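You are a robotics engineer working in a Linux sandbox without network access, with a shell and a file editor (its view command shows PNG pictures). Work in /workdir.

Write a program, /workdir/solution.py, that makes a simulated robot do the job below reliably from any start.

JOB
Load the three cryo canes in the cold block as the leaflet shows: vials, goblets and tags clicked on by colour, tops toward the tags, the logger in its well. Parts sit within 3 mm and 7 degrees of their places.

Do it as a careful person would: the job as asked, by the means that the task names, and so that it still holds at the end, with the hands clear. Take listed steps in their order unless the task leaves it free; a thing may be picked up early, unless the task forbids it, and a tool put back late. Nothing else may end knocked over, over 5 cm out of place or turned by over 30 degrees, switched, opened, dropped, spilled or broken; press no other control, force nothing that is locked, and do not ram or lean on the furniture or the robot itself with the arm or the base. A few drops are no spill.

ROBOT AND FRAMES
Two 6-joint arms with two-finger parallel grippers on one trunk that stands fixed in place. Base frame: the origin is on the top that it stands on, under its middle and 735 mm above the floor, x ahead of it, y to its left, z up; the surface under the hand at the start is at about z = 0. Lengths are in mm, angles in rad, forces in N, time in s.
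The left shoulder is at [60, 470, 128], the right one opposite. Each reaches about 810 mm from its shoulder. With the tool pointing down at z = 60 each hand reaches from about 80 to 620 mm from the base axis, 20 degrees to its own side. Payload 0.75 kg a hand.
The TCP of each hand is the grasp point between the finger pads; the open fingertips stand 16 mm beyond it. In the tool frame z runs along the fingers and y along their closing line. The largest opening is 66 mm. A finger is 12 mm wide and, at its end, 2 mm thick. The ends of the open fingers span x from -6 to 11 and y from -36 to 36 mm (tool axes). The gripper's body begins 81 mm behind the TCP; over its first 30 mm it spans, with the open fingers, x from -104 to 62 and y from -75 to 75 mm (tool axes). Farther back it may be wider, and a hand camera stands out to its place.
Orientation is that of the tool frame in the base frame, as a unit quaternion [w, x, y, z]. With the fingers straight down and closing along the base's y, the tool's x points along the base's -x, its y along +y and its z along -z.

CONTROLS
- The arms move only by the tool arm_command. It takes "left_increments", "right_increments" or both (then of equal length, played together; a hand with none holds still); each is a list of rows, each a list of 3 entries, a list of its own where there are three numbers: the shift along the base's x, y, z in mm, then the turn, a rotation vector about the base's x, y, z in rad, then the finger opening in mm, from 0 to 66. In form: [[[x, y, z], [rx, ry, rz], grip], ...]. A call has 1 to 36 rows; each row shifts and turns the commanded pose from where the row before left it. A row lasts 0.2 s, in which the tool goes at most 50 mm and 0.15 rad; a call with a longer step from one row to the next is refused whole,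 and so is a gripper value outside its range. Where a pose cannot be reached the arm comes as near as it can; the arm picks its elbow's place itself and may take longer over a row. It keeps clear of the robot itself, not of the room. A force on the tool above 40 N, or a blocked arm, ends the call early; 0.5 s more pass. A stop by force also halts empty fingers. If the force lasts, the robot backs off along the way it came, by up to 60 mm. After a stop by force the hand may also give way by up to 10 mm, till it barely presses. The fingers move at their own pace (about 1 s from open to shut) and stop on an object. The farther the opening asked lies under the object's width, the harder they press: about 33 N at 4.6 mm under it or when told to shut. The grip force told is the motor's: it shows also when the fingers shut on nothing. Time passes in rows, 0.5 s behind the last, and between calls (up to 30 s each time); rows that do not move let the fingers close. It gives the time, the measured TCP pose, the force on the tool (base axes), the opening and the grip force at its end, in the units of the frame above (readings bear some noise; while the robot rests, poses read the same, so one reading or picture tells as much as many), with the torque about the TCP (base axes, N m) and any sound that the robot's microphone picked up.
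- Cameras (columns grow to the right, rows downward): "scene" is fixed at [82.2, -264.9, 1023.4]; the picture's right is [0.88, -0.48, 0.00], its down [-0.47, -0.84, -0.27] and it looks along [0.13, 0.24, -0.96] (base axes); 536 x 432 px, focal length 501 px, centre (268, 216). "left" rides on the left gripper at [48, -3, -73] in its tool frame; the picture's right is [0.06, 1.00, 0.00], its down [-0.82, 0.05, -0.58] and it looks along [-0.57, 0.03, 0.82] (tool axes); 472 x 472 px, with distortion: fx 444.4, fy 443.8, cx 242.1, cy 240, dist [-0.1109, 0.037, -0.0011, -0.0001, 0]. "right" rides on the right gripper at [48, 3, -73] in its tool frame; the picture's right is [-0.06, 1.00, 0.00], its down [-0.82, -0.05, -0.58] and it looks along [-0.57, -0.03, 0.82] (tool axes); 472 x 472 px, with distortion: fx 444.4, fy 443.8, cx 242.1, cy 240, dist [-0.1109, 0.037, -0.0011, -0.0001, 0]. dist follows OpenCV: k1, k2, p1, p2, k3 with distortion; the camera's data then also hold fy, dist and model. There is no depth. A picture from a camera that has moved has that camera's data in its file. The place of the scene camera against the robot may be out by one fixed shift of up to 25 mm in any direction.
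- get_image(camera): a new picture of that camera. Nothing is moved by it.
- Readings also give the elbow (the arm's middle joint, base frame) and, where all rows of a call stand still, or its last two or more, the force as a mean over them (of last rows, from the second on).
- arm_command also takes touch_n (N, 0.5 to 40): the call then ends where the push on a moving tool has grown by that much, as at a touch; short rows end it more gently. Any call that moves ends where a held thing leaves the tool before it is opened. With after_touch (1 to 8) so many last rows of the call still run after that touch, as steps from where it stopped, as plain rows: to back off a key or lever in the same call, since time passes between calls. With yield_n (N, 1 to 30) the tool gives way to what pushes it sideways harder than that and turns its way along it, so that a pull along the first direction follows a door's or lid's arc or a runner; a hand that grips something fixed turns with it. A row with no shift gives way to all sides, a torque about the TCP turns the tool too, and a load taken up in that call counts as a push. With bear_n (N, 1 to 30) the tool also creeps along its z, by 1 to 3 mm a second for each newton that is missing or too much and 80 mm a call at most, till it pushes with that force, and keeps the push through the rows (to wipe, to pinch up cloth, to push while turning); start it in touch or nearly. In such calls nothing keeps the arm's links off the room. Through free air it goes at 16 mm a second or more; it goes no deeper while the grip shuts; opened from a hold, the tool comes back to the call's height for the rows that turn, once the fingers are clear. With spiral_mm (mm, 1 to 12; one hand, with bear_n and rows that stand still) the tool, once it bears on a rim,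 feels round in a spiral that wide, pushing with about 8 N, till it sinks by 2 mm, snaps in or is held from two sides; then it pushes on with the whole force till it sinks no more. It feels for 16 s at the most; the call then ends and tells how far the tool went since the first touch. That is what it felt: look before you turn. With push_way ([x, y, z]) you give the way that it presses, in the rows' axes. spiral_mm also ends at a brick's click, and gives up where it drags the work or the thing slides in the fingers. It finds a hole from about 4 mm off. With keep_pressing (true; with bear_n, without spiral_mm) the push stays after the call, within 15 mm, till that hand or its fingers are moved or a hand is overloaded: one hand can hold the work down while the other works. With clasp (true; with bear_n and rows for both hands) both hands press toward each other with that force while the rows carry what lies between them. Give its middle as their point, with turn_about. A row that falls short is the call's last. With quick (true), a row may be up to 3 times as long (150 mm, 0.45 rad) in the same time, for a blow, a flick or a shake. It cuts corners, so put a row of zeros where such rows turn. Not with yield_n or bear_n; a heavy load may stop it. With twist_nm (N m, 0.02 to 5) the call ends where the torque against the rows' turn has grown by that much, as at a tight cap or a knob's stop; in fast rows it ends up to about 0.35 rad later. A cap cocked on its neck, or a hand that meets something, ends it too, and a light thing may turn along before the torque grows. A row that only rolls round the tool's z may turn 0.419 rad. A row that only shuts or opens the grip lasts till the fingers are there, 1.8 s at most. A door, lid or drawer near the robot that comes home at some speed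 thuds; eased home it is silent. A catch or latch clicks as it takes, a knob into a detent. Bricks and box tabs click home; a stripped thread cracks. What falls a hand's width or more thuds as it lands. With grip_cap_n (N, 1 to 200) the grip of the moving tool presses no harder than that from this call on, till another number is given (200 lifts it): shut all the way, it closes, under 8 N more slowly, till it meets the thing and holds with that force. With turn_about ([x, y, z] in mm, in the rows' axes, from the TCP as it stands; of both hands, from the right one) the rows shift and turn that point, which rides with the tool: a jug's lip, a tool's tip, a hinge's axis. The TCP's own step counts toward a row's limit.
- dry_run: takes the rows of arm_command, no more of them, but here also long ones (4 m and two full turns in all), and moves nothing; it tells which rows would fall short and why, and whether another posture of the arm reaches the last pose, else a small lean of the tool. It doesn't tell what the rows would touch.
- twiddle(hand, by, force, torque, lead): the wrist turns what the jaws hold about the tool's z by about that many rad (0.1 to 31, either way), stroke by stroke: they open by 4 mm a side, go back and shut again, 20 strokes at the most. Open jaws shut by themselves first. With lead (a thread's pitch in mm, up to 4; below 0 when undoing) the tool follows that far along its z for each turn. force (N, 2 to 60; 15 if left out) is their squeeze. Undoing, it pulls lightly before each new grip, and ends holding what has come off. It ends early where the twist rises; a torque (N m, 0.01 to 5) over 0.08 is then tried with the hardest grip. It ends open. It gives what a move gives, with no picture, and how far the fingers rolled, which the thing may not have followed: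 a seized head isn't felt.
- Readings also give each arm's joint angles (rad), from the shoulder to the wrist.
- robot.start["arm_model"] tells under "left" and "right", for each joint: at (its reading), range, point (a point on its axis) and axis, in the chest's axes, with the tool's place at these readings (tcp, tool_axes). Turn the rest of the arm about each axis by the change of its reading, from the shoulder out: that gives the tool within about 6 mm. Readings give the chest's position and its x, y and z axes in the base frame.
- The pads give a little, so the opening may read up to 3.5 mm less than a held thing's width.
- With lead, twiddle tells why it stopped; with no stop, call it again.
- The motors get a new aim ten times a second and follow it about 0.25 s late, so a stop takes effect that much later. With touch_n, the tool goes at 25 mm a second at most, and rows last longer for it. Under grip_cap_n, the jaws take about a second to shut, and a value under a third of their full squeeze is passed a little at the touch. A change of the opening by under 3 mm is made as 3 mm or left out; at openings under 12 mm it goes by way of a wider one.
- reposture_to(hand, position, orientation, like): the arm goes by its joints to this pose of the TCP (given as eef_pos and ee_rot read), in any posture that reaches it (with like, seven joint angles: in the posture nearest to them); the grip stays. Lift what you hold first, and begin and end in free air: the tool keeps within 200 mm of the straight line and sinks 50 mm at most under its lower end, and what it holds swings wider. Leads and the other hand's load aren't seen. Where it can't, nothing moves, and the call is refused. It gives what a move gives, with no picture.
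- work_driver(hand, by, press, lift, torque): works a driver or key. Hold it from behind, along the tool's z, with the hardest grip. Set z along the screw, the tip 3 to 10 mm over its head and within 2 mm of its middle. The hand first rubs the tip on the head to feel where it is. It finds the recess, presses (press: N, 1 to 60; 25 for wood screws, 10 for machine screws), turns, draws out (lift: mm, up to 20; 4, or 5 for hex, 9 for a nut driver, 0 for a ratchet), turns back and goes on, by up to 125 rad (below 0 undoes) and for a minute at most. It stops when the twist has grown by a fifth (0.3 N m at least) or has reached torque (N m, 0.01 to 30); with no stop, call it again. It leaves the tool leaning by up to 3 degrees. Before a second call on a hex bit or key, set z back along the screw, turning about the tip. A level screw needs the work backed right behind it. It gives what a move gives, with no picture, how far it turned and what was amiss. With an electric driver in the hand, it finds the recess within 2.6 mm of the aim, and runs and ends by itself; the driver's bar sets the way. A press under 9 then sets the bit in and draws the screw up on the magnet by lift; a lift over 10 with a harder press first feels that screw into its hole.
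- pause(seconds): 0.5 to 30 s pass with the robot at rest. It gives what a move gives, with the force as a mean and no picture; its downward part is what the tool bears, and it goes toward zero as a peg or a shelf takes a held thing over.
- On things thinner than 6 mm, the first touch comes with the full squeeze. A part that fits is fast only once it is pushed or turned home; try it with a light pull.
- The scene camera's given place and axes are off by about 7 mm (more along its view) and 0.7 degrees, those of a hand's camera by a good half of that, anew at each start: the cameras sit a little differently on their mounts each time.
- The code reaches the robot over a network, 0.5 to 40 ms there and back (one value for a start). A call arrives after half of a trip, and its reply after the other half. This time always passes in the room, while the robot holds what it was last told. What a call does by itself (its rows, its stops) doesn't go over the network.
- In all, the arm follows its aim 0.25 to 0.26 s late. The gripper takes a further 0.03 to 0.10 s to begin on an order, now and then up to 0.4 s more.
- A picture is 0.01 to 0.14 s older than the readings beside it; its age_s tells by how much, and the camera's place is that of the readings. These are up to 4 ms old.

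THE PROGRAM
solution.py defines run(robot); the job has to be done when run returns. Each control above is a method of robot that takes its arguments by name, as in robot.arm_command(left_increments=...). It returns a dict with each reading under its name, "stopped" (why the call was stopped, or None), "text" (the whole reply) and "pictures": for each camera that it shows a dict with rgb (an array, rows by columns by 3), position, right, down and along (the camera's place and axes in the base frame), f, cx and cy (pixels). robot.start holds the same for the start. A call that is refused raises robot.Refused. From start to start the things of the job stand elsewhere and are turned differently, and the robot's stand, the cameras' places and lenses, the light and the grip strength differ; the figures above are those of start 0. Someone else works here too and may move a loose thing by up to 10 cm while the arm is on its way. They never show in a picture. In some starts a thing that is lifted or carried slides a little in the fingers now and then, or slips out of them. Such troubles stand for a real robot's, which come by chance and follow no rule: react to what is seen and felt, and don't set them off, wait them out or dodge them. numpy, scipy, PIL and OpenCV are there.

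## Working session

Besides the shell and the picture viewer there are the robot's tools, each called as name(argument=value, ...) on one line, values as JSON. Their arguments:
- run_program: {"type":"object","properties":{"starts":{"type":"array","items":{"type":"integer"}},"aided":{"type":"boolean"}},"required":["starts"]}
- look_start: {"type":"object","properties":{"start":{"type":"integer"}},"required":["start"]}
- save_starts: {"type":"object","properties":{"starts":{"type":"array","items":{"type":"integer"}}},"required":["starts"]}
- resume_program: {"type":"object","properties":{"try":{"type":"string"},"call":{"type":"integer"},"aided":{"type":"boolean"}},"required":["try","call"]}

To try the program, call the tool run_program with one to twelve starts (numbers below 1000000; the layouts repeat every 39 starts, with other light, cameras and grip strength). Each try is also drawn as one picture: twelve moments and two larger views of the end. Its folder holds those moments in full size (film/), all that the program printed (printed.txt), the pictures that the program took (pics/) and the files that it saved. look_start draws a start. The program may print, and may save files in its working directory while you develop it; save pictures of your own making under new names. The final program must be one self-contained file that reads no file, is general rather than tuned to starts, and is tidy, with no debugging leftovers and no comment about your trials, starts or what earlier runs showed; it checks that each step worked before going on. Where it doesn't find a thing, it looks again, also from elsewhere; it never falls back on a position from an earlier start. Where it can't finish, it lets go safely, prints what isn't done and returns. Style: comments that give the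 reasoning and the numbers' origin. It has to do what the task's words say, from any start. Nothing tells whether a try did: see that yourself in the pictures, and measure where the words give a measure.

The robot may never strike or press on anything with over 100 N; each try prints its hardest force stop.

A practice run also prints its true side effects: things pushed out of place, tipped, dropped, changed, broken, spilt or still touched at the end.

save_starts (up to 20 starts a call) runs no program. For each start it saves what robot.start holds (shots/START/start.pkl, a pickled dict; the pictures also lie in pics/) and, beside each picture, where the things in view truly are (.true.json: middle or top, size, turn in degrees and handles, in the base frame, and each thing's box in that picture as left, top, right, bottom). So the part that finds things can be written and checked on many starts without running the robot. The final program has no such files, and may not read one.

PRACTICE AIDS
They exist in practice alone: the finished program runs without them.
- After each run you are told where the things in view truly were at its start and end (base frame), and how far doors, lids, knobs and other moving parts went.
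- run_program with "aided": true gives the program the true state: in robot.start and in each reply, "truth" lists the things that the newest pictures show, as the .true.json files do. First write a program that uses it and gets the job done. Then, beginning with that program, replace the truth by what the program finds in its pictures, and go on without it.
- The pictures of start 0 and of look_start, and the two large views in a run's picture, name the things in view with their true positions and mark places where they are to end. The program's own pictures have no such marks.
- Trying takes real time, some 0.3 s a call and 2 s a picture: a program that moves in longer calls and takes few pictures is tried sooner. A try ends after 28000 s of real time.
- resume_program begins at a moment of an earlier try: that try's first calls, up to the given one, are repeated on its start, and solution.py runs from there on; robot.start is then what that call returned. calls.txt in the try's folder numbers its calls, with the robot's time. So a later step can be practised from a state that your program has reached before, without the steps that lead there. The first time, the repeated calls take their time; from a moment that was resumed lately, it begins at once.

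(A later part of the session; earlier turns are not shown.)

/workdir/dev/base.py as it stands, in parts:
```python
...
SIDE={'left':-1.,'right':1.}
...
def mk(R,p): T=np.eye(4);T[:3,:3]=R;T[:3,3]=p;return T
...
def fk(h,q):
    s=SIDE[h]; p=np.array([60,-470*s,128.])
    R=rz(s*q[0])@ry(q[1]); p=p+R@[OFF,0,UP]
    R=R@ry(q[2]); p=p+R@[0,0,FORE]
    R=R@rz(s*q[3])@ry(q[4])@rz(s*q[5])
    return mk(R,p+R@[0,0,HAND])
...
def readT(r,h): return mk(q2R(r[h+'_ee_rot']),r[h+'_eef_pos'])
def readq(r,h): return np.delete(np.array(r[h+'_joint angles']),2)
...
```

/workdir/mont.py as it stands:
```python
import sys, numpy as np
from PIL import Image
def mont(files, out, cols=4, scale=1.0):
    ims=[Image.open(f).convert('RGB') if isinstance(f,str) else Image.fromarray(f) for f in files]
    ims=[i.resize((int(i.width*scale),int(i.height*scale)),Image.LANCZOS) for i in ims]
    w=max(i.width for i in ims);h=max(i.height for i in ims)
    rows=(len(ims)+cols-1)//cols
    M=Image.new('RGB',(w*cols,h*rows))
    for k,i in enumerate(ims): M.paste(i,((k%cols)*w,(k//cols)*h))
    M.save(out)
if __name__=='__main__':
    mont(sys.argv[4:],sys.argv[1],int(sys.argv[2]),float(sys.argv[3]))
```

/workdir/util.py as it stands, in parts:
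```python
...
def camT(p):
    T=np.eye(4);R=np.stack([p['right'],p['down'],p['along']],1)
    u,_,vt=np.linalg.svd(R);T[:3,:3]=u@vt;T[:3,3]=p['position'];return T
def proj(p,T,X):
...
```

View /workdir/v/c.png

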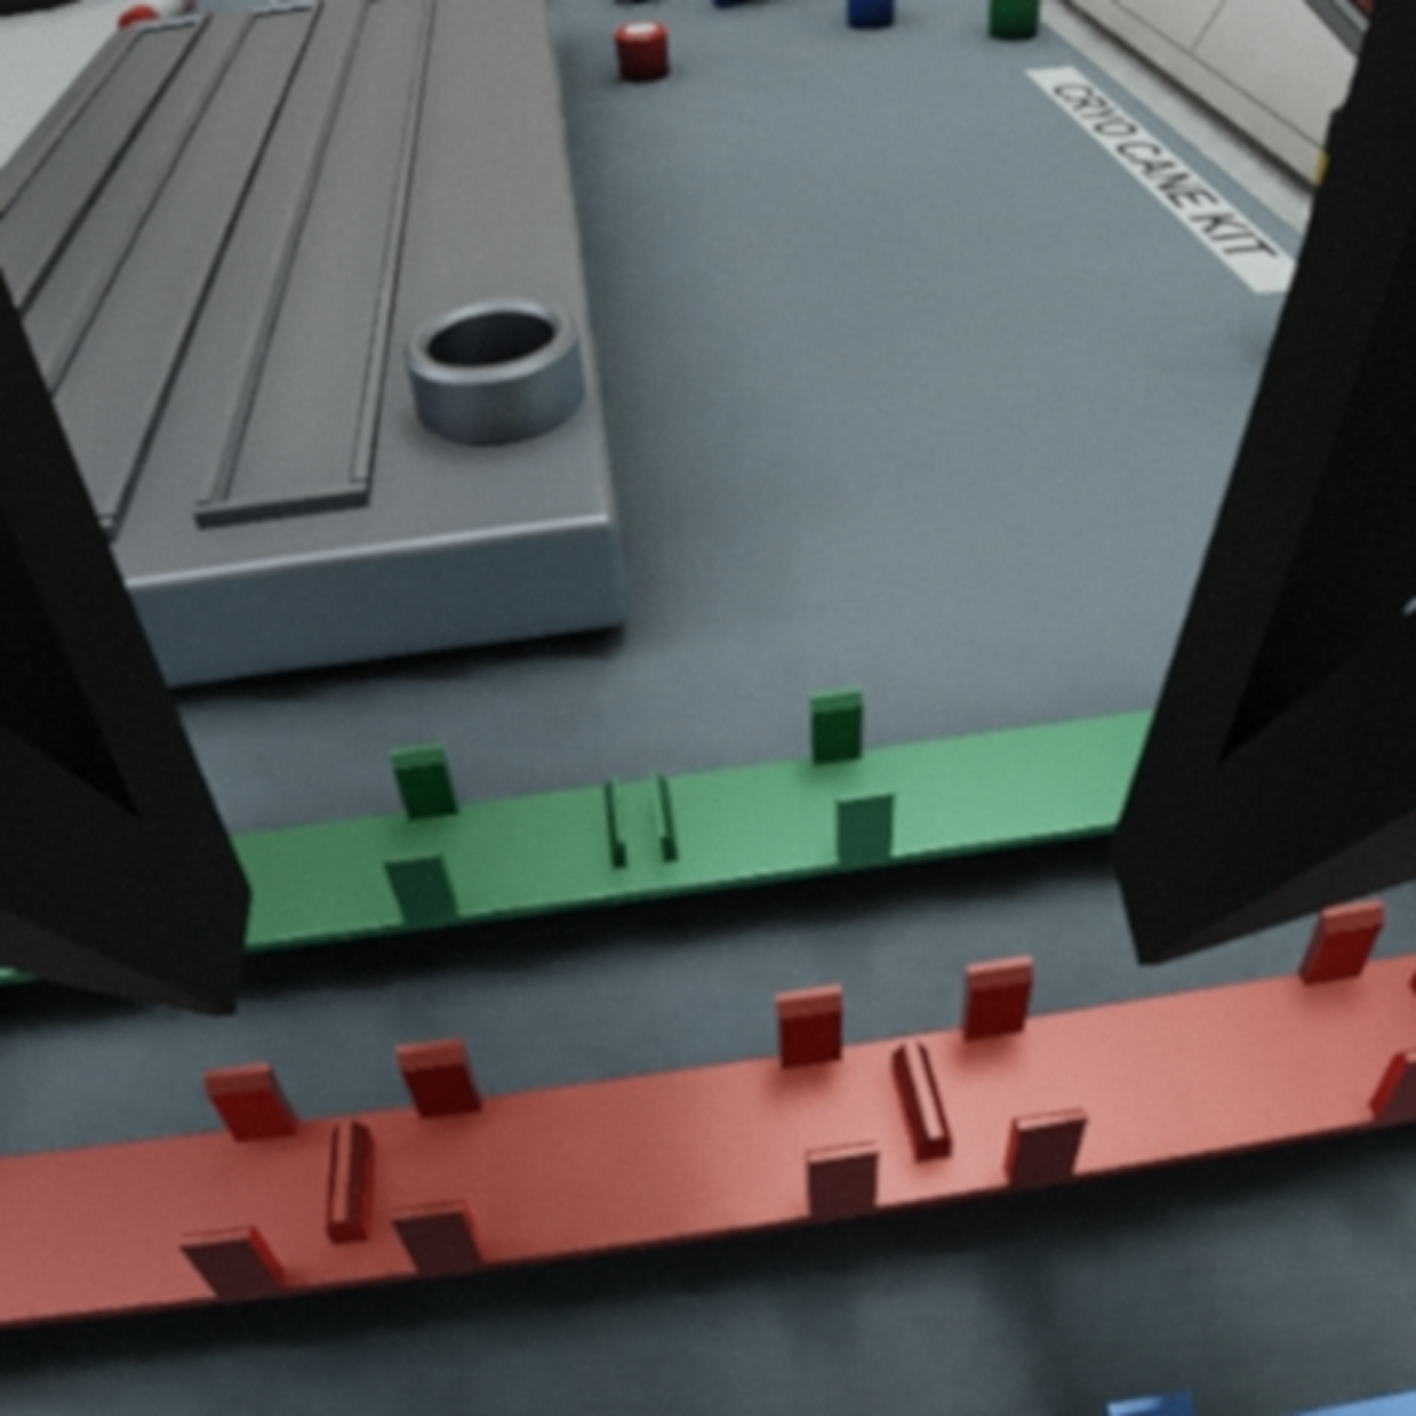

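```bash
cd /workdir; cat > dev/vis.py <<'E'
import numpy as np, cv2
from scipy.spatial.transform import Rotation as Rot
from scipy.ndimage import gaussian_filter1d, maximum_filter1d
from base import *

def inv(T): return mk(T[:3,:3].T,-T[:3,:3].T@T[:3,3])
def apply(T,P): return np.asarray(P,float)@T[:3,:3].T+T[:3,3]
def nudge(T,d): return mk(Rot.from_rotvec(d[3:]).as_matrix()@T[:3,:3],T[:3,3]+d[:3])
def gap(A,B): return np.r_[A[:3,3]-B[:3,3],Rot.from_matrix(A[:3,:3]@B[:3,:3].T).as_rotvec()]

class Picture:
    def __init__(s,d):
        s.d=d; s.rgb=d['rgb']; s.h,s.w=s.rgb.shape[:2]
        s.f=np.array([d['f'],d.get('fy',d['f'])]); s.c=np.array([d['cx'],d['cy']])-.5
        s.dist=np.array(d.get('dist',np.zeros(5)),float)
        u,_,vt=np.linalg.svd(np.stack([d['right'],d['down'],d['along']],1))
        s.given=mk(u@vt,d['position']); s.T=s.given.copy()
        s.img=cv2.GaussianBlur(s.rgb.astype(np.float32),(0,0),.7)
        s.hidden=np.zeros((s.h,s.w),bool)
    def project(s,P):
        c=(np.asarray(P,float)-s.T[:3,3])@s.T[:3,:3]
        z=np.maximum(c[...,2],1e-3); x=np.clip(c[...,0]/z,-1.2,1.2); y=np.clip(c[...,1]/z,-1.2,1.2)
        k1,k2,p1,p2,_=s.dist; r2=x*x+y*y; g=1+k1*r2+k2*r2*r2
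        return np.stack([x*g+2*p1*x*y+p2*(r2+2*x*x),y*g+p1*(r2+2*y*y)+2*p2*x*y],-1)*s.f+s.c
    def rays(s,uv):
        K=np.array([[s.f[0],0,s.c[0]],[0,s.f[1],s.c[1]],[0,0,1]])
        xy=cv2.undistortPoints(np.asarray(uv,float).reshape(-1,1,2),K,s.dist)[:,0]
        d=np.c_[xy,np.ones(len(xy))]@s.T[:3,:3].T
        return d/np.linalg.norm(d,axis=1)[:,None]
    def on_plane(s,uv,z):
        d=s.rays(uv); return s.T[:3,3]+d*((z-s.T[2,3])/np.minimum(d[:,2],-1e-3))[:,None]
    def inside(s,uv,m=3):
        ok=(uv[...,0]>m)&(uv[...,0]<s.w-1-m)&(uv[...,1]>m)&(uv[...,1]<s.h-1-m)
        return ok&~s.hidden[np.clip(uv[...,1],0,s.h-1).round().astype(int),np.clip(uv[...,0],0,s.w-1).round().astype(int)]
    def sample(s,uv):
        uv=uv.astype(np.float32); return cv2.remap(s.img,uv[...,0],uv[...,1],cv2.INTER_LINEAR,borderMode=cv2.BORDER_REPLICATE)
    def hide_fingers(s):
        dark=(s.img.max(2)<42).astype(np.uint8)
        dark=cv2.morphologyEx(dark,cv2.MORPH_OPEN,np.ones((5,5),np.uint8))
        n,lab,st,_=cv2.connectedComponentsWithStats(dark)
        keep=st[:,4]>4000; keep[0]=False
        s.hidden=cv2.dilate(keep[lab].astype(np.uint8),np.ones((9,9),np.uint8))>0

# material: (top colour, side colour)
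PALETTE={'table':((185,185,182),(185,185,182)),'mat':((112,130,138),(70,85,92)),'steel':((160,163,168),(90,98,108)),
 'hole':((70,72,80),(70,72,80)),'white':((205,205,202),(140,140,138)),
 'red':((190,75,68),(120,25,22)),'blue':((80,125,190),(22,50,125)),'green':((80,165,110),(20,90,45)),
 'redc':((175,35,30),(150,28,24)),'bluec':((30,70,160),(24,55,135)),'greenc':((30,125,55),(22,100,42)),
 'tube':((190,192,190),(175,178,176)),'pink':((200,150,160),(185,135,145)),'black':((35,35,36),(22,22,22)),'yellow':((160,135,30),(150,125,25))}
MAT={k:i for i,k in enumerate(PALETTE)}; COL=np.array(list(PALETTE.values()),float)

class Shape:
    def __init__(s,boxes=(),cyls=(),step=2.5,counts=None):
        s.lo=np.array([b[1:7:2] for b in boxes],float).reshape(-1,3); s.hi=np.array([b[2:7:2] for b in boxes],float).reshape(-1,3)
        s.bm=np.array([MAT[b[0]] for b in boxes],int); s.cyls=list(cyls); s.step=step
        P,T,L=[],[],[]; s.counts=[]; it=iter(counts or [])
        def cnt(n):
            n=next(it) if counts else n; s.counts.append(n); return n
        for lo,hi in zip(s.lo,s.hi):
            for a in range(3):
                ln=hi[a]-lo[a]; n=cnt(0 if ln<2.4 else int(np.ceil(ln/(step*(1 if ln<40 else 2)))))
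                if not n: continue
                b,c=(a+1)%3,(a+2)%3
                for vb in(lo[b],hi[b]):
                    for vc in(lo[c],hi[c]):
                        p=np.zeros((n,3)); p[:,a]=lo[a]+(np.arange(n)+.5)*ln/n; p[:,b]=vb; p[:,c]=vc
                        P.append(p); T.append(np.tile(np.eye(3)[a],(n,1))); L.append(np.full(n,ln))
        for m,x,y,z0,z1,r in s.cyls:
            n=cnt(int(max(12,2*np.pi*r/step*2))); a=np.arange(n)*2*np.pi/n
            for z in(z0,z1):
                P.append(np.c_[x+r*np.cos(a),y+r*np.sin(a),np.full(n,z)]); T.append(np.c_[-np.sin(a),np.cos(a),np.zeros(n)]); L.append(np.full(n,r))
        s.nsil=[cnt(int((c[4]-c[3])/step*2)) for c in s.cyls]
        s.P,s.T,s.L=np.concatenate(P),np.concatenate(T),np.concatenate(L)
    def edges(s,eye):
        P,T,L=[s.P],[s.T],[s.L]
        for (m,x,y,z0,z1,r),n in zip(s.cyls,s.nsil):
            d=np.hypot(eye[0]-x,eye[1]-y)
            for sg in(-1,1):
                a=np.arctan2(eye[1]-y,eye[0]-x)+sg*np.arccos(min(r/d,1))
                P.append(np.c_[np.full(n,x+r*np.cos(a)),np.full(n,y+r*np.sin(a)),z0+(np.arange(n)+.5)*(z1-z0)/max(n,1)]); T.append(np.tile([0,0,1.],(n,1))); L.append(np.full(n,z1-z0))
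        return np.concatenate(P),np.concatenate(T),np.concatenate(L)
    def cast(s,o,d):
        N=len(d); t=np.full(N,np.inf); m=np.zeros(N,int); nrm=np.zeros((N,3)); ar=np.arange(N)
        d=np.where(np.abs(d)<1e-9,1e-9,d)
        if len(s.lo):
            r=(1/d).astype(np.float32)[:,None]; a=(s.lo-o).astype(np.float32)*r; b=(s.hi-o).astype(np.float32)*r
            near=np.minimum(a,b); far=np.maximum(a,b)
            t0=np.maximum(np.maximum(near[...,0],near[...,1]),near[...,2]); t1=np.minimum(np.minimum(far[...,0],far[...,1]),far[...,2])
            t0[(t0>t1)|(t0<0)]=np.inf; k=t0.argmin(1); t=t0[ar,k].astype(float); m=s.bm[k]
            ax=near[ar,k].argmax(1); nrm[ar,ax]=-np.sign(d[ar,ax])
        for mat,x,y,z0,z1,r in s.cyls:
            e=o[:2]-[x,y]; A=(d[:,:2]**2).sum(1); B=d[:,:2]@e; D=B*B-A*(e@e-r*r); q=np.sqrt(np.maximum(D,0))
            s0,s1=(-B-q)/A,(-B+q)/A; za,zb=(z0-o[2])/d[:,2],(z1-o[2])/d[:,2]
            c0,c1=np.minimum(za,zb),np.maximum(za,zb); t0=np.maximum(s0,c0)
            hit=(D>0)&(t0<np.minimum(s1,c1))&(t0>0)&(t0<t)
            if hit.any():
                t[hit]=t0[hit]; m[hit]=MAT[mat]
                side=np.c_[(e+d[hit,:2]*t0[hit,None])/r,np.zeros(hit.sum())]
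                nrm[hit]=np.where((s0>c0)[hit,None],side,np.c_[np.zeros((hit.sum(),2)),-np.sign(d[hit,2])])
        return t,m,nrm

class Body:
    def __init__(s,shape,T=None,cov=None): s.shape=shape; s.T=np.eye(4) if T is None else T.copy(); s.cov=cov

def cast(pic,bodies,uv):
    d=pic.rays(uv); o=pic.T[:3,3]
    t=np.where(d[:,2]<0,-o[2]/np.minimum(d[:,2],-1e-6),1e6); m=np.full(len(d),MAT['table']); n=np.tile([0,0,1.],(len(d),1)); who=np.full(len(d),-1)
    for i,b in enumerate(bodies):
        tb,mb,nb=b.shape.cast(apply(inv(b.T),o),d@b.T[:3,:3]); k=tb<t
        t[k]=tb[k]; m[k]=mb[k]; n[k]=nb[k]@b.T[:3,:3].T; who[k]=i
    return t,m,n,who

def outline(pic,bodies,use=None,min_len=0):
    """Visible edge samples."""
    eye=pic.T[:3,3]; P,T,W,I=[],[],[],[]
    for i,b in enumerate(bodies):
        if use is not None and i not in use: continue
        p,t,l=b.shape.edges(apply(inv(b.T),eye)); k=np.flatnonzero(l>=min_len)
        P.append(apply(b.T,p[k])); T.append(t[k]@b.T[:3,:3].T); W.append(np.full(len(k),i)); I.append(k)
    P,T,W,I=map(np.concatenate,(P,T,W,I))
    uv=pic.project(P); k=pic.inside(uv)&((P-eye)@pic.T[:3,2]>20)
    P,T,W,I,uv=P[k],T[k],W[k],I[k],uv[k]
    if not len(P): return None
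    tg=pic.project(P+.1*T)-uv; ln=np.linalg.norm(tg,axis=1)+1e-9; n=np.c_[-tg[:,1],tg[:,0]]/ln[:,None]
    t,m,nr,who=cast(pic,bodies,np.r_[uv-.6*n,uv+.6*n]); N=len(P); dist=np.linalg.norm(P-eye,axis=1)
    t0,_,_,_=cast(pic,bodies,uv)
    up=np.clip(nr[:,2],0,1)[:,None]; col=COL[m,0]*up+COL[m,1]*(1-up); d=col[N:]-col[:N]
    lum=d.mean(1,keepdims=True); chroma=d-lum; cs=np.linalg.norm(chroma,axis=1)
    same=m[:N]==m[N:]
    filt=np.where(((cs>25)&~same)[:,None],chroma+.1*lum,d)
    signed=same|(cs>25)|(np.abs(lum[:,0])>60)
    k=(t0>dist-.5)&(np.linalg.norm(d,axis=1)>20)&((who[:N]==W)|(who[N:]==W))&(ln>.04*pic.f[0]/dist)
    filt/=np.linalg.norm(filt,axis=1)[:,None]+1e-9
    if not k.any(): return None
    return dict(P=P[k],T=T[k],who=W[k],idx=I[k],filt=filt[k],signed=signed[k],ma=m[:N][k],mb=m[N:][k],sgn=np.ones(k.sum()))

def profiles(pic,E,reach):
    """Edge strength along each sample's normal, and how that offset changes with the point's place."""
    P=E['P']; uv=pic.project(P); tg=pic.project(P+.1*E['T'])-uv; tg/=np.linalg.norm(tg,axis=1)[:,None]+1e-9
    n=np.c_[-tg[:,1],tg[:,0]]; g=np.stack([((pic.project(P+.1*e)-uv)*n).sum(1)*10 for e in np.eye(3)],1)
    s=np.arange(-reach-1,reach+1.01,.5); X=uv[:,None]+s[None,:,None]*n[:,None]
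    v=sum(pic.sample(X+k*tg[:,None]) for k in(-1.5,0,1.5))/3
    v=np.einsum('nsc,nc->ns',v,E['filt']); S=(v[:,4:]-v[:,:-4])/2
    S=np.where(E['signed'][:,None],S,np.abs(S)*.8); S[~pic.inside(X[:,2:-2],1)]=0
    return uv,n,g,S

def peaks(S,reach):
    a,b,c=S[:,:-2],S[:,1:-1],S[:,2:]; pk=(b>=a)&(b>c)&(b>2.)
    pos=np.arange(1,S.shape[1]-1)*.5-reach+.5*np.clip(.5*(a-c)/np.minimum(a-2*b+c,-1e-6),-.5,.5)
    return pos,np.where(pk,b/(b+6),0)

def fit(pic,bodies,cam_cov=None,use=None,wide=False,rng=np.random.default_rng(0),sigma=1.0):
    free=[i for i,b in enumerate(bodies) if b.cov is not None and (use is None or i in use)]
    owners=([pic] if cam_cov is not None else [])+[bodies[i] for i in free]
    covs=([cam_cov] if cam_cov is not None else [])+[bodies[i].cov for i in free]
    from scipy.linalg import block_diag
    C=block_diag(*covs); Lc=np.linalg.cholesky(C+1e-12*np.eye(len(C))); T0=[o.T.copy() for o in owners]
    z=np.zeros(len(C))
    def place(z):
        for k,o in enumerate(owners): o.T=nudge(T0[k],(Lc@z)[6*k:6*k+6])
    def jac(E,g):
        cols=[]
        if cam_cov is not None: cols.append(-np.c_[g,np.cross(E['P']-pic.T[:3,3],g)])
        for i in free: cols.append(np.c_[g,np.cross(E['P']-bodies[i].T[:3,3],g)]*(E['who']==i)[:,None])
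        return np.hstack(cols)@Lc
    for rnd,(reach,ml) in enumerate(([(70,18),(30,18)] if wide else [])+[(14,0),(5,0),(3,0)]):
        E=outline(pic,bodies,use,ml)
        if E is None: return None
        uv,n,g,S=profiles(pic,E,reach); J=jac(E,g); pos,w=peaks(S,reach); dz=np.zeros(len(z))
        if reach>10:
            dz=search(J,w,reach,z,rng,1. if rnd==0 else .4)
        for width in (2.,1.5,1.,1.,.7,.7)[(2 if reach<4 else 0):]:
            r=pos-(J@dz)[:,None]; k=(w*np.exp(-.5*(r/(1.5*width))**2)).argmax(1); ar=np.arange(len(k))
            wt=w[ar,k]/(1+(r[ar,k]/width)**2)**2/sigma**2
            H=J.T@(J*wt[:,None])+np.eye(len(z)); dz=np.linalg.solve(H,J.T@(wt*pos[ar,k])-z)
        z=z+dz; place(z)
    res=pos[ar,k]-J@dz; good=(w[ar,k]>0)&(np.abs(res)<1.2)
    E.update(uv=uv,n=n,g=g,off=pos[ar,k],wt=wt,good=good,res=res,cov=Lc@np.linalg.inv(H)@Lc.T,z=z,score=good.mean())
    return E

def search(J,w,reach,z,rng,spread):
    """Annealed sampling for the shift that lays most model edges on picture edges."""
    k=rng.permutation(len(J))[:500]; J=J[k]; w=w[k]; ar=np.arange(len(J))*w.shape[1]
    pop=np.zeros((1,len(z))); H=J.T@J/len(J); lam,V=np.linalg.eigh(H); lam=np.maximum(lam,1e-9)
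    for it,px in enumerate(np.geomspace(reach/2,.8,9)):
        blur=max(1.,px/3); M=gaussian_filter1d(maximum_filter1d(w,int(2*blur)*2+1,axis=1),2*blur,axis=1)
        M=M-.5*M.mean(1,keepdims=True); M[:,0]=M[:,-1]=0
        sd=np.minimum(spread*(1.2 if it==0 else .5),px/np.sqrt(lam))
        cand=np.r_[pop,pop[rng.integers(len(pop),size=2500 if it<2 else 800)]]; cand[len(pop):]+=(rng.standard_normal((len(cand)-len(pop),len(z)))*sd)@V.T
        idx=np.clip(np.rint((cand@J.T+reach)*2-1),0,w.shape[1]-1).astype(np.int32)
        sc=M.ravel()[idx+ar].mean(1)-.002*((cand+z)**2).sum(1)
        pop=cand[np.argsort(-sc)[:40 if it<5 else 10]]
    return pop[0]

def iso(mm,deg): return np.diag([mm**2]*3+[np.radians(deg)**2]*3)
def overlay(pic,E,s=2,flip=True,label=None):
    im=cv2.resize(pic.rgb,None,fx=s,fy=s,interpolation=cv2.INTER_CUBIC)
    for E in (E if isinstance(E,list) else [E]):
      if E is not None:
        uv=E['uv']+((E['off']-E['res'])[:,None]*E['n']) if 'uv' in E else pic.project(E['P'])
        for p,g in zip(uv,E.get('good',np.ones(len(uv),bool))):
            cv2.circle(im,tuple(int(x) for x in ((p+.5)*s-.5)*16),10 if s<2 else 16,(255,255,0) if g else (255,0,255),-1,cv2.LINE_AA,4)
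    im=im[::-1,::-1].copy() if flip else im
    if label is not None: cv2.putText(im,str(label),(5,25),0,.8,(0,255,255),2)
    return im
E
cat > dev/kit.py <<'E'
from vis import *
P0=dict(bx0=183,bx1=323,by0=-140,by1=180,bz=25,l0=205,lp=36,lw=9.5,rw=2,rh=2,ly0=-127,ly1=167,ew=2,
 wx=309,wy=-105,wr=12.5,wi=10,wh=10,mx0=170,mx1=480,my0=-360,my1=400,ky0=171,ky1=179,kw=11,
 ra=238,rb=418,rlw=4.5,ry0=-285,ry1=-165,
 ct=1.6,cw=8.5,s0=96.5,sp=53,pd=18,pw=3,pt=1.2,ph=11.8,dw=.8,dh=5,dl=6,do=25.7,sx=137,sr=3,sh=10,
 g0=61,g1=-63,gd=40,go=59.6,gt=1.2,gh=11.8,gw=8.5,
 cy0=235,cy1=315,cx0=230,cp=42,cd=18,cl=3,ci=6.7,co=9.7,ch=6)
def kit_shape(p,counts=None):
    g=type('o',(),p); B=[('mat',g.mx0,g.mx1,g.my0,g.my1,0,8),('steel',g.bx0,g.bx1,g.by0,g.by1,8,g.bz)]
    for i,c in enumerate(('redc','bluec','greenc')):
        x=g.l0+g.lp*i; z=(g.bz-.01,g.bz+g.rh)
        B+=[('steel',x-g.lw-g.rw,x-g.lw,g.ly0,g.ly1,*z),('steel',x+g.lw,x+g.lw+g.rw,g.ly0,g.ly1,*z),
            ('steel',x-g.lw-g.rw,x+g.lw+g.rw,g.ly0-g.ew,g.ly0,*z),('steel',x-g.lw-g.rw,x+g.lw+g.rw,g.ly1,g.ly1+g.ew,*z),
            (c,x-g.kw,x+g.kw,g.ky0,g.ky1,g.bz,g.bz+.2)]
    for x in(g.ra,g.rb): B.append(('white',x-g.rlw,x+g.rlw,g.ry0,g.ry1,8,16))
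    for i in range(5):
        for y in(g.cy0,g.cy1):
            for a in(-1,1):
                for b in(-1,1):
                    x=g.cx0+g.cp*i; xs=sorted((x+b*g.ci,x+b*g.co)); B.append(('white',*xs,y+a*g.cd-g.cl,y+a*g.cd+g.cl,8,8+g.ch))
    return Shape(B,[('steel',g.wx,g.wy,g.bz,g.bz+g.wh,g.wr),('hole',g.wx,g.wy,g.bz+g.wh-.1,g.bz+g.wh+.01,g.wi)],counts=counts)
def cane_shape(c,p,counts=None):
    g=type('o',(),p); B=[(c,-145,145,-g.cw,g.cw,0,g.ct)]
    seats=[g.g0,g.g1] if c=='green' else [g.s0-g.sp*i for i in range(5)]
    pd,do,pt,ph,w=(g.gd,g.go,g.gt,g.gh,g.gw) if c=='green' else (g.pd,g.do,g.pt,g.ph,g.cw)
    for x in seats:
        for a in(-1,1):
            B+=[(c,x+a*pd-g.pw,x+a*pd+g.pw,w-pt,w,g.ct-.01,ph),(c,x+a*pd-g.pw,x+a*pd+g.pw,-w,pt-w,g.ct-.01,ph),(c,x+a*do-g.dw,x+a*do+g.dw,-g.dl,g.dl,g.ct-.01,g.dh)]
    return Shape(B,[(c,g.sx,0,g.ct,g.sh,g.sr)],counts=counts)
def world(p,counts=None,dy=0):
    c=counts or [None]*4
    return [Body(kit_shape(p,c[0]),mk(np.eye(3),[0,dy,0]))]+[Body(cane_shape(n,p,c[i+1]),mk(np.eye(3),[325,y+dy,16])) for i,(n,y) in enumerate((('red',-225),('blue',-265),('green',-185)))]
E
cat > dev/t1.py <<'E'
import sys; sys.path[:0]=['/workdir','/workdir/dev']
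from kit import *
from mont import mont
L=pickle.load(open('runs/007_start1/log.pkl','rb'))
B=world(P0); ims=[]; out={}
for i in (5,7,9,11,41,47,75,77,79,83,87,99):
    pic=Picture(L[i]['pic']); pic.hide_fingers(); t=time.time()
    E=fit(pic,B,iso(8,3),wide=True); d=gap(pic.T,pic.given)
    print(i,len(E['P']),E['score'].round(2),d[:3],np.degrees(d[3:]),round(time.time()-t,2))
    ims.append(overlay(pic,E,1,label=i)); out[i]=pic.T
mont(ims,'v/c.png',4,.85)
E
python3 dev/t1.py
```

```text
5 1756 0.65 [ 5.82 -4.55  6.32] [ 3.47  2.26 -1.64] 0.46
7 819 0.59 [1.99 1.24 1.68] [ 2.03  3.44 -1.19] 0.33
9 1128 0.54 [0.73 1.12 2.35] [ 2.38  3.59 -2.34] 0.36
11 1201 0.65 [-0.6   2.49  3.33] [ 2.59  1.23 -2.67] 0.31
41 615 0.58 [-1.44 -0.62 -1.19] [ 3.38  3.33 -2.75] 0.27
47 701 0.52 [2.69 4.05 4.47] [ 1.23  3.17 -3.77] 0.2
75 1069 0.81 [-17.08   2.5   -0.06] [-4.2  -2.64  2.21] 0.28
77 859 0.72 [ 9.34  0.67 -1.25] [-4.12  4.    1.16] 0.32
79 1576 0.56 [-4.61  3.97 -4.63] [-5.17  0.65  1.9 ] 0.4
83 547 0.69 [-13.39  -3.36   0.18] [-4.78 -0.09  2.29] 0.2
87 1098 0.4 [ 0.45  1.07 10.47] [-6.73  2.36  3.14] 0.23
99 613 0.17 [-6.74  2.77  1.06] [-1.05 -0.26  2.58] 0.1
```

View /workdir/v/c.png

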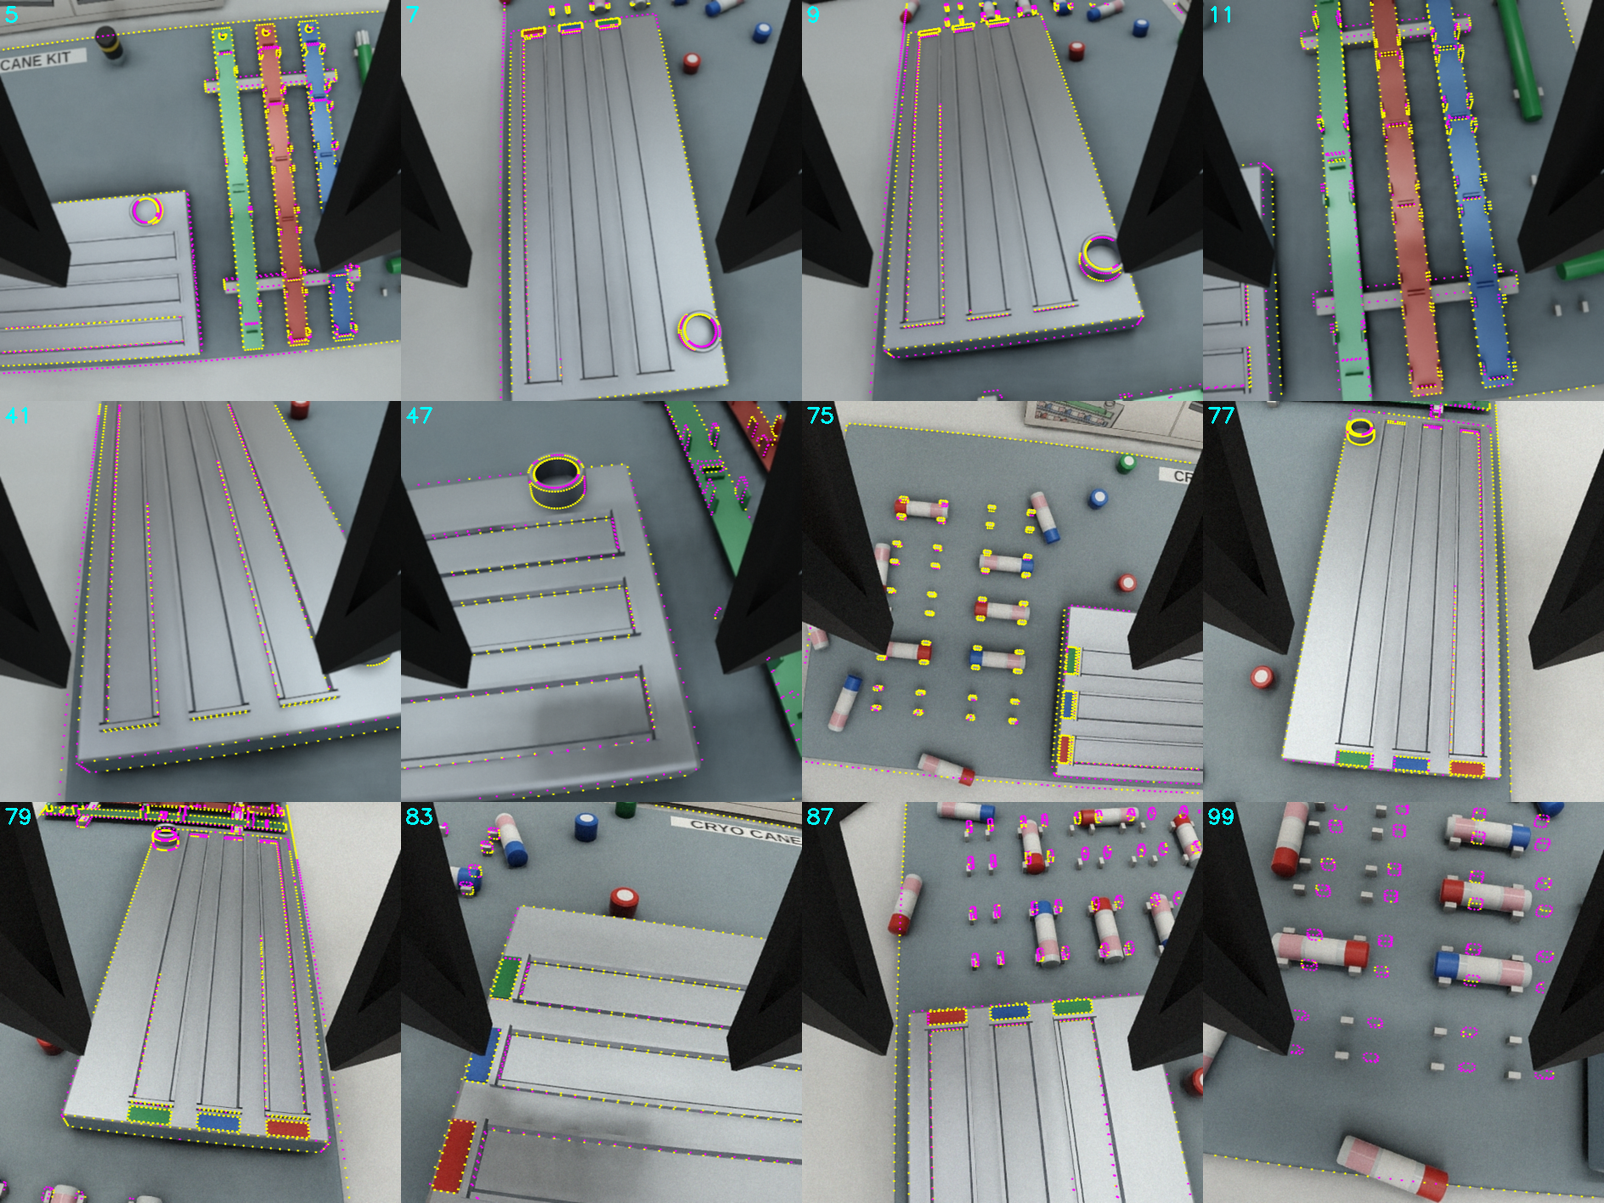

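```bash
cd /workdir; cat > dev/ba.py <<'E'
import sys; sys.path[:0]=['/workdir','/workdir/dev']
from kit import *
from mont import mont
from scipy.optimize import least_squares
import os
L=pickle.load(open('runs/007_start1/log.pkl','rb'))
ids=[i for i,e in enumerate(L) if e['kind']=='pic' and e['h']!='scene' and i<108]
pics={i:Picture(L[i]['pic']) for i in ids}
for p in pics.values(): p.hide_fingers()
def mount(i): return inv(readT(L[i]['r'],L[i]['h']))@pics[i].given
M={h:mount([i for i in ids if L[i]['h']==h][0]) for h in SIDE}
def pred(h,q,x): return fk(h,q+x[:6])@nudge(np.eye(4),x[6:12])@M[h]
def calib(h,I):
    def res(x): return np.r_[np.concatenate([gap(pred(h,readq(L[i]['r'],h),x),pics[i].T)*[1,1,1,150,150,150] for i in I]),x[:6]/.05,x[6:9]/3,x[9:]/.01]
    return least_squares(res,np.zeros(12),loss='soft_l1',f_scale=2).x
p=dict(P0)
if os.path.exists('dev/ba.pkl'):
    p1,Ts=pickle.load(open('dev/ba.pkl','rb')); p.update(p1)
    for i in ids: pics[i].T=Ts[i]
else:
    B=world(p); sc={}
    for i in ids:
        E=fit(pics[i],B,iso(8,3),wide=True); sc[i]=E['score'] if E else 0
    for h in SIDE:
        x=calib(h,[i for i in ids if L[i]['h']==h and sc[i]>.5]); print(h,np.degrees(x[:6]),x[6:9],np.degrees(x[9:]))
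        for i in ids:
            if L[i]['h']==h: pics[i].T=pred(h,readq(L[i]['r'],h),x)
for a in sys.argv[2:]:
    k,v=a.split('='); p[k]=float(v)
keys=list(p)
for it in range(int(sys.argv[1])):
    B=world(p); counts=[b.shape.counts for b in B]
    Bd=[world({**p,k:p[k]+.01},counts) for k in keys]
    H=np.eye(len(keys))/1.5**2; b=np.zeros(len(keys)); sc=[]; Es={}
    for i in ids:
        pic=pics[i]; E=fit(pic,B,iso(3,1.2)); Es[i]=E
        if E is None: continue
        sc.append(E['score'])
        if E['score']<.35: continue
        E=outline(pic,B); R=8 if it<2 else 4
        uv,n,g,S=profiles(pic,E,R); pos,w=peaks(S,R); k=(w*np.exp(-.5*(pos/(R*.5))**2)).argmax(1); ar=np.arange(len(k)); r=pos[ar,k]
        wt=w[ar,k]/(1+(r/(R*.4))**2)
        def pts(W):
            out=np.zeros_like(E['P'])
            for j,bb in enumerate(W):
                m=E['who']==j
                if m.any(): out[m]=apply(bb.T,bb.shape.edges(apply(inv(bb.T),pic.T[:3,3]))[0][E['idx'][m]])
            return out
        Pb=pts(B); Jp=np.stack([((pts(W)-Pb)*g).sum(1)*100 for W in Bd],1)
        Jc=-np.c_[g,np.cross(E['P']-pic.T[:3,3],g)]
        A=Jc.T@(Jc*wt[:,None])+np.linalg.inv(iso(3,1.2)); Bm=Jc.T@(Jp*wt[:,None]); K=np.linalg.solve(A,Bm)
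        H+=Jp.T@(Jp*wt[:,None])-Bm.T@K; b+=Jp.T@(wt*r)-K.T@(Jc.T@(wt*r))
    d=np.linalg.solve(H,b)
    for k,v in zip(keys,d): p[k]+=v
    print(it,np.mean(sc).round(3),np.abs(d).max().round(2))
print(' '.join(f'{k}={v:.2f}' for k,v in p.items()))
pickle.dump((p,{i:pics[i].T for i in ids}),open('dev/ba.pkl','wb'))
print({i:round(float(E['score']),2) for i,E in Es.items() if E})
pickle.dump(Es,open('dev/Es.pkl','wb'))
E
rm -f dev/ba.pkl; time python3 dev/ba.py 5 go=57 g0=59 g1=-64 gd=39
cat > dev/show.py <<'E'
import sys; sys.path[:0]=['/workdir','/workdir/dev']
from kit import *
from mont import mont
L=pickle.load(open('runs/007_start1/log.pkl','rb')); Es=pickle.load(open('dev/Es.pkl','rb'))
mont([overlay(Picture(L[int(i)]['pic']),Es[int(i)],2,label=i) for i in sys.argv[1:]],'v/c.png',2,.8)
E
python3 dev/show.py 23 33 43 83
```

```text
left [-0.07 -1.45  1.93  2.93 -3.84  1.01] [ 6.33  3.15 -0.33] [ 0.14 -0.35 -0.04]
right [-1.11 -0.67  1.22  3.75 -1.47  0.24] [-2.09 -0.55 -3.62] [-0.31 -0.11  0.01]
0 0.607 1.6
1 0.711 1.29
2 0.749 1.1
3 0.769 0.84
4 0.78 0.47
bx0=183.40 bx1=322.02 by0=-139.04 by1=179.57 bz=29.32 l0=204.76 lp=36.06 lw=9.62 rw=2.60 rh=4.57 ly0=-126.86 ly1=166.53 ew=2.64 wx=307.92 wy=-105.10 wr=12.64 wi=10.03 wh=11.30 mx0=170.71 mx1=478.79 my0=-359.46 my1=398.07 ky0=170.93 ky1=179.21 kw=11.09 ra=235.56 rb=415.59 rlw=4.21 ry0=-284.78 ry1=-165.29 ct=1.47 cw=8.56 s0=97.96 sp=53.01 pd=17.51 pw=2.94 pt=1.55 ph=11.98 dw=0.77 dh=4.98 dl=5.03 do=25.84 sx=136.07 sr=2.85 sh=9.64 g0=60.14 g1=-67.16 gd=39.99 go=60.41 gt=1.56 gh=11.86 gw=8.59 cy0=235.53 cy1=315.68 cx0=229.79 cp=42.11 cd=18.02 cl=2.91 ci=7.02 co=9.72 ch=6.48
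{5: 0.86, 7: 0.85, 9: 0.81, 11: 0.82, 13: 0.74, 15: 0.76, 17: 0.81, 19: 0.77, 21: 0.71, 23: 0.67, 25: 0.67, 27: 0.72, 29: 0.73, 31: 0.81, 33: 0.77, 35: 0.86, 37: 0.83, 39: 0.8, 41: 0.91, 43: 0.76, 45: 0.75, 47: 0.66, 49: 0.71, 51: 0.82, 53: 0.8, 55: 0.74, 57: 0.71, 59: 0.72, 61: 0.82, 63: 0.71, 65: 0.72, 67: 0.78, 70: 0.82, 72: 0.65, 75: 0.91, 77: 0.87, 79: 0.78, 81: 0.84, 83: 0.77, 85: 0.81, 87: 0.86, 89: 0.81, 91: 0.71, 93: 0.72, 95: 0.84, 97: 0.82, 99: 0.75, 101: 0.83, 104: 0.86, 107: 0.74}
real	0m57.208s
user	1m40.697s
sys	0m2.717s
```

View /workdir/v/c.png

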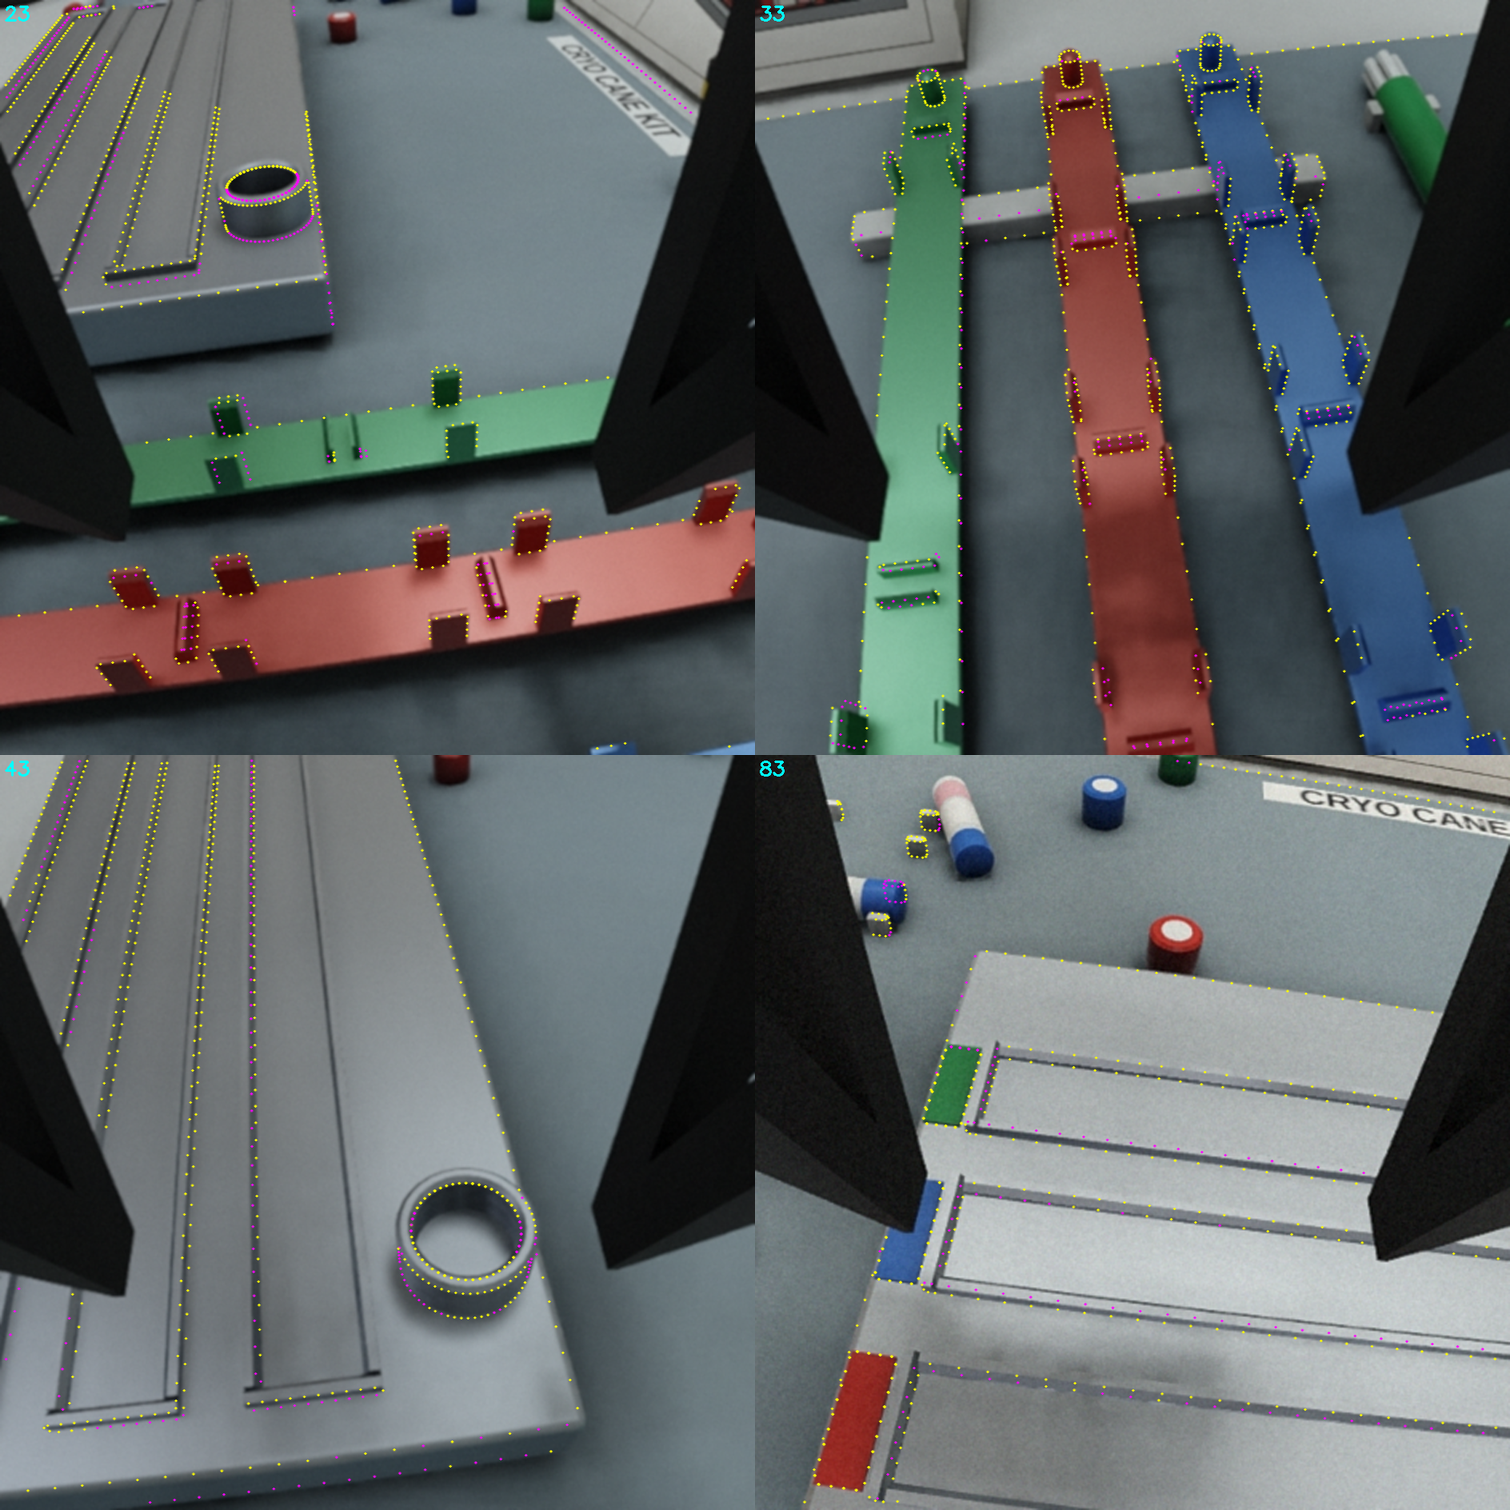

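```bash
cd /workdir; python3 - <<'E'
from util import *
L=pickle.load(open('runs/007_start1/log.pkl','rb'))
def crop(i,x,y,w=110,s=7):
    im=L[i]['pic']['rgb'][::-1,::-1][y:y+w,x:x+w].astype(np.float32)
    im=np.clip((im-30)*1.4,0,255).astype(np.uint8)
    return cv2.resize(im,None,fx=s,fy=s,interpolation=cv2.INTER_CUBIC)
mont([crop(83,110,170),crop(81,110,362),crop(43,20,350),crop(91,240,120)],'v/c.png',2,.9)
E
```

```text
(no output)
```

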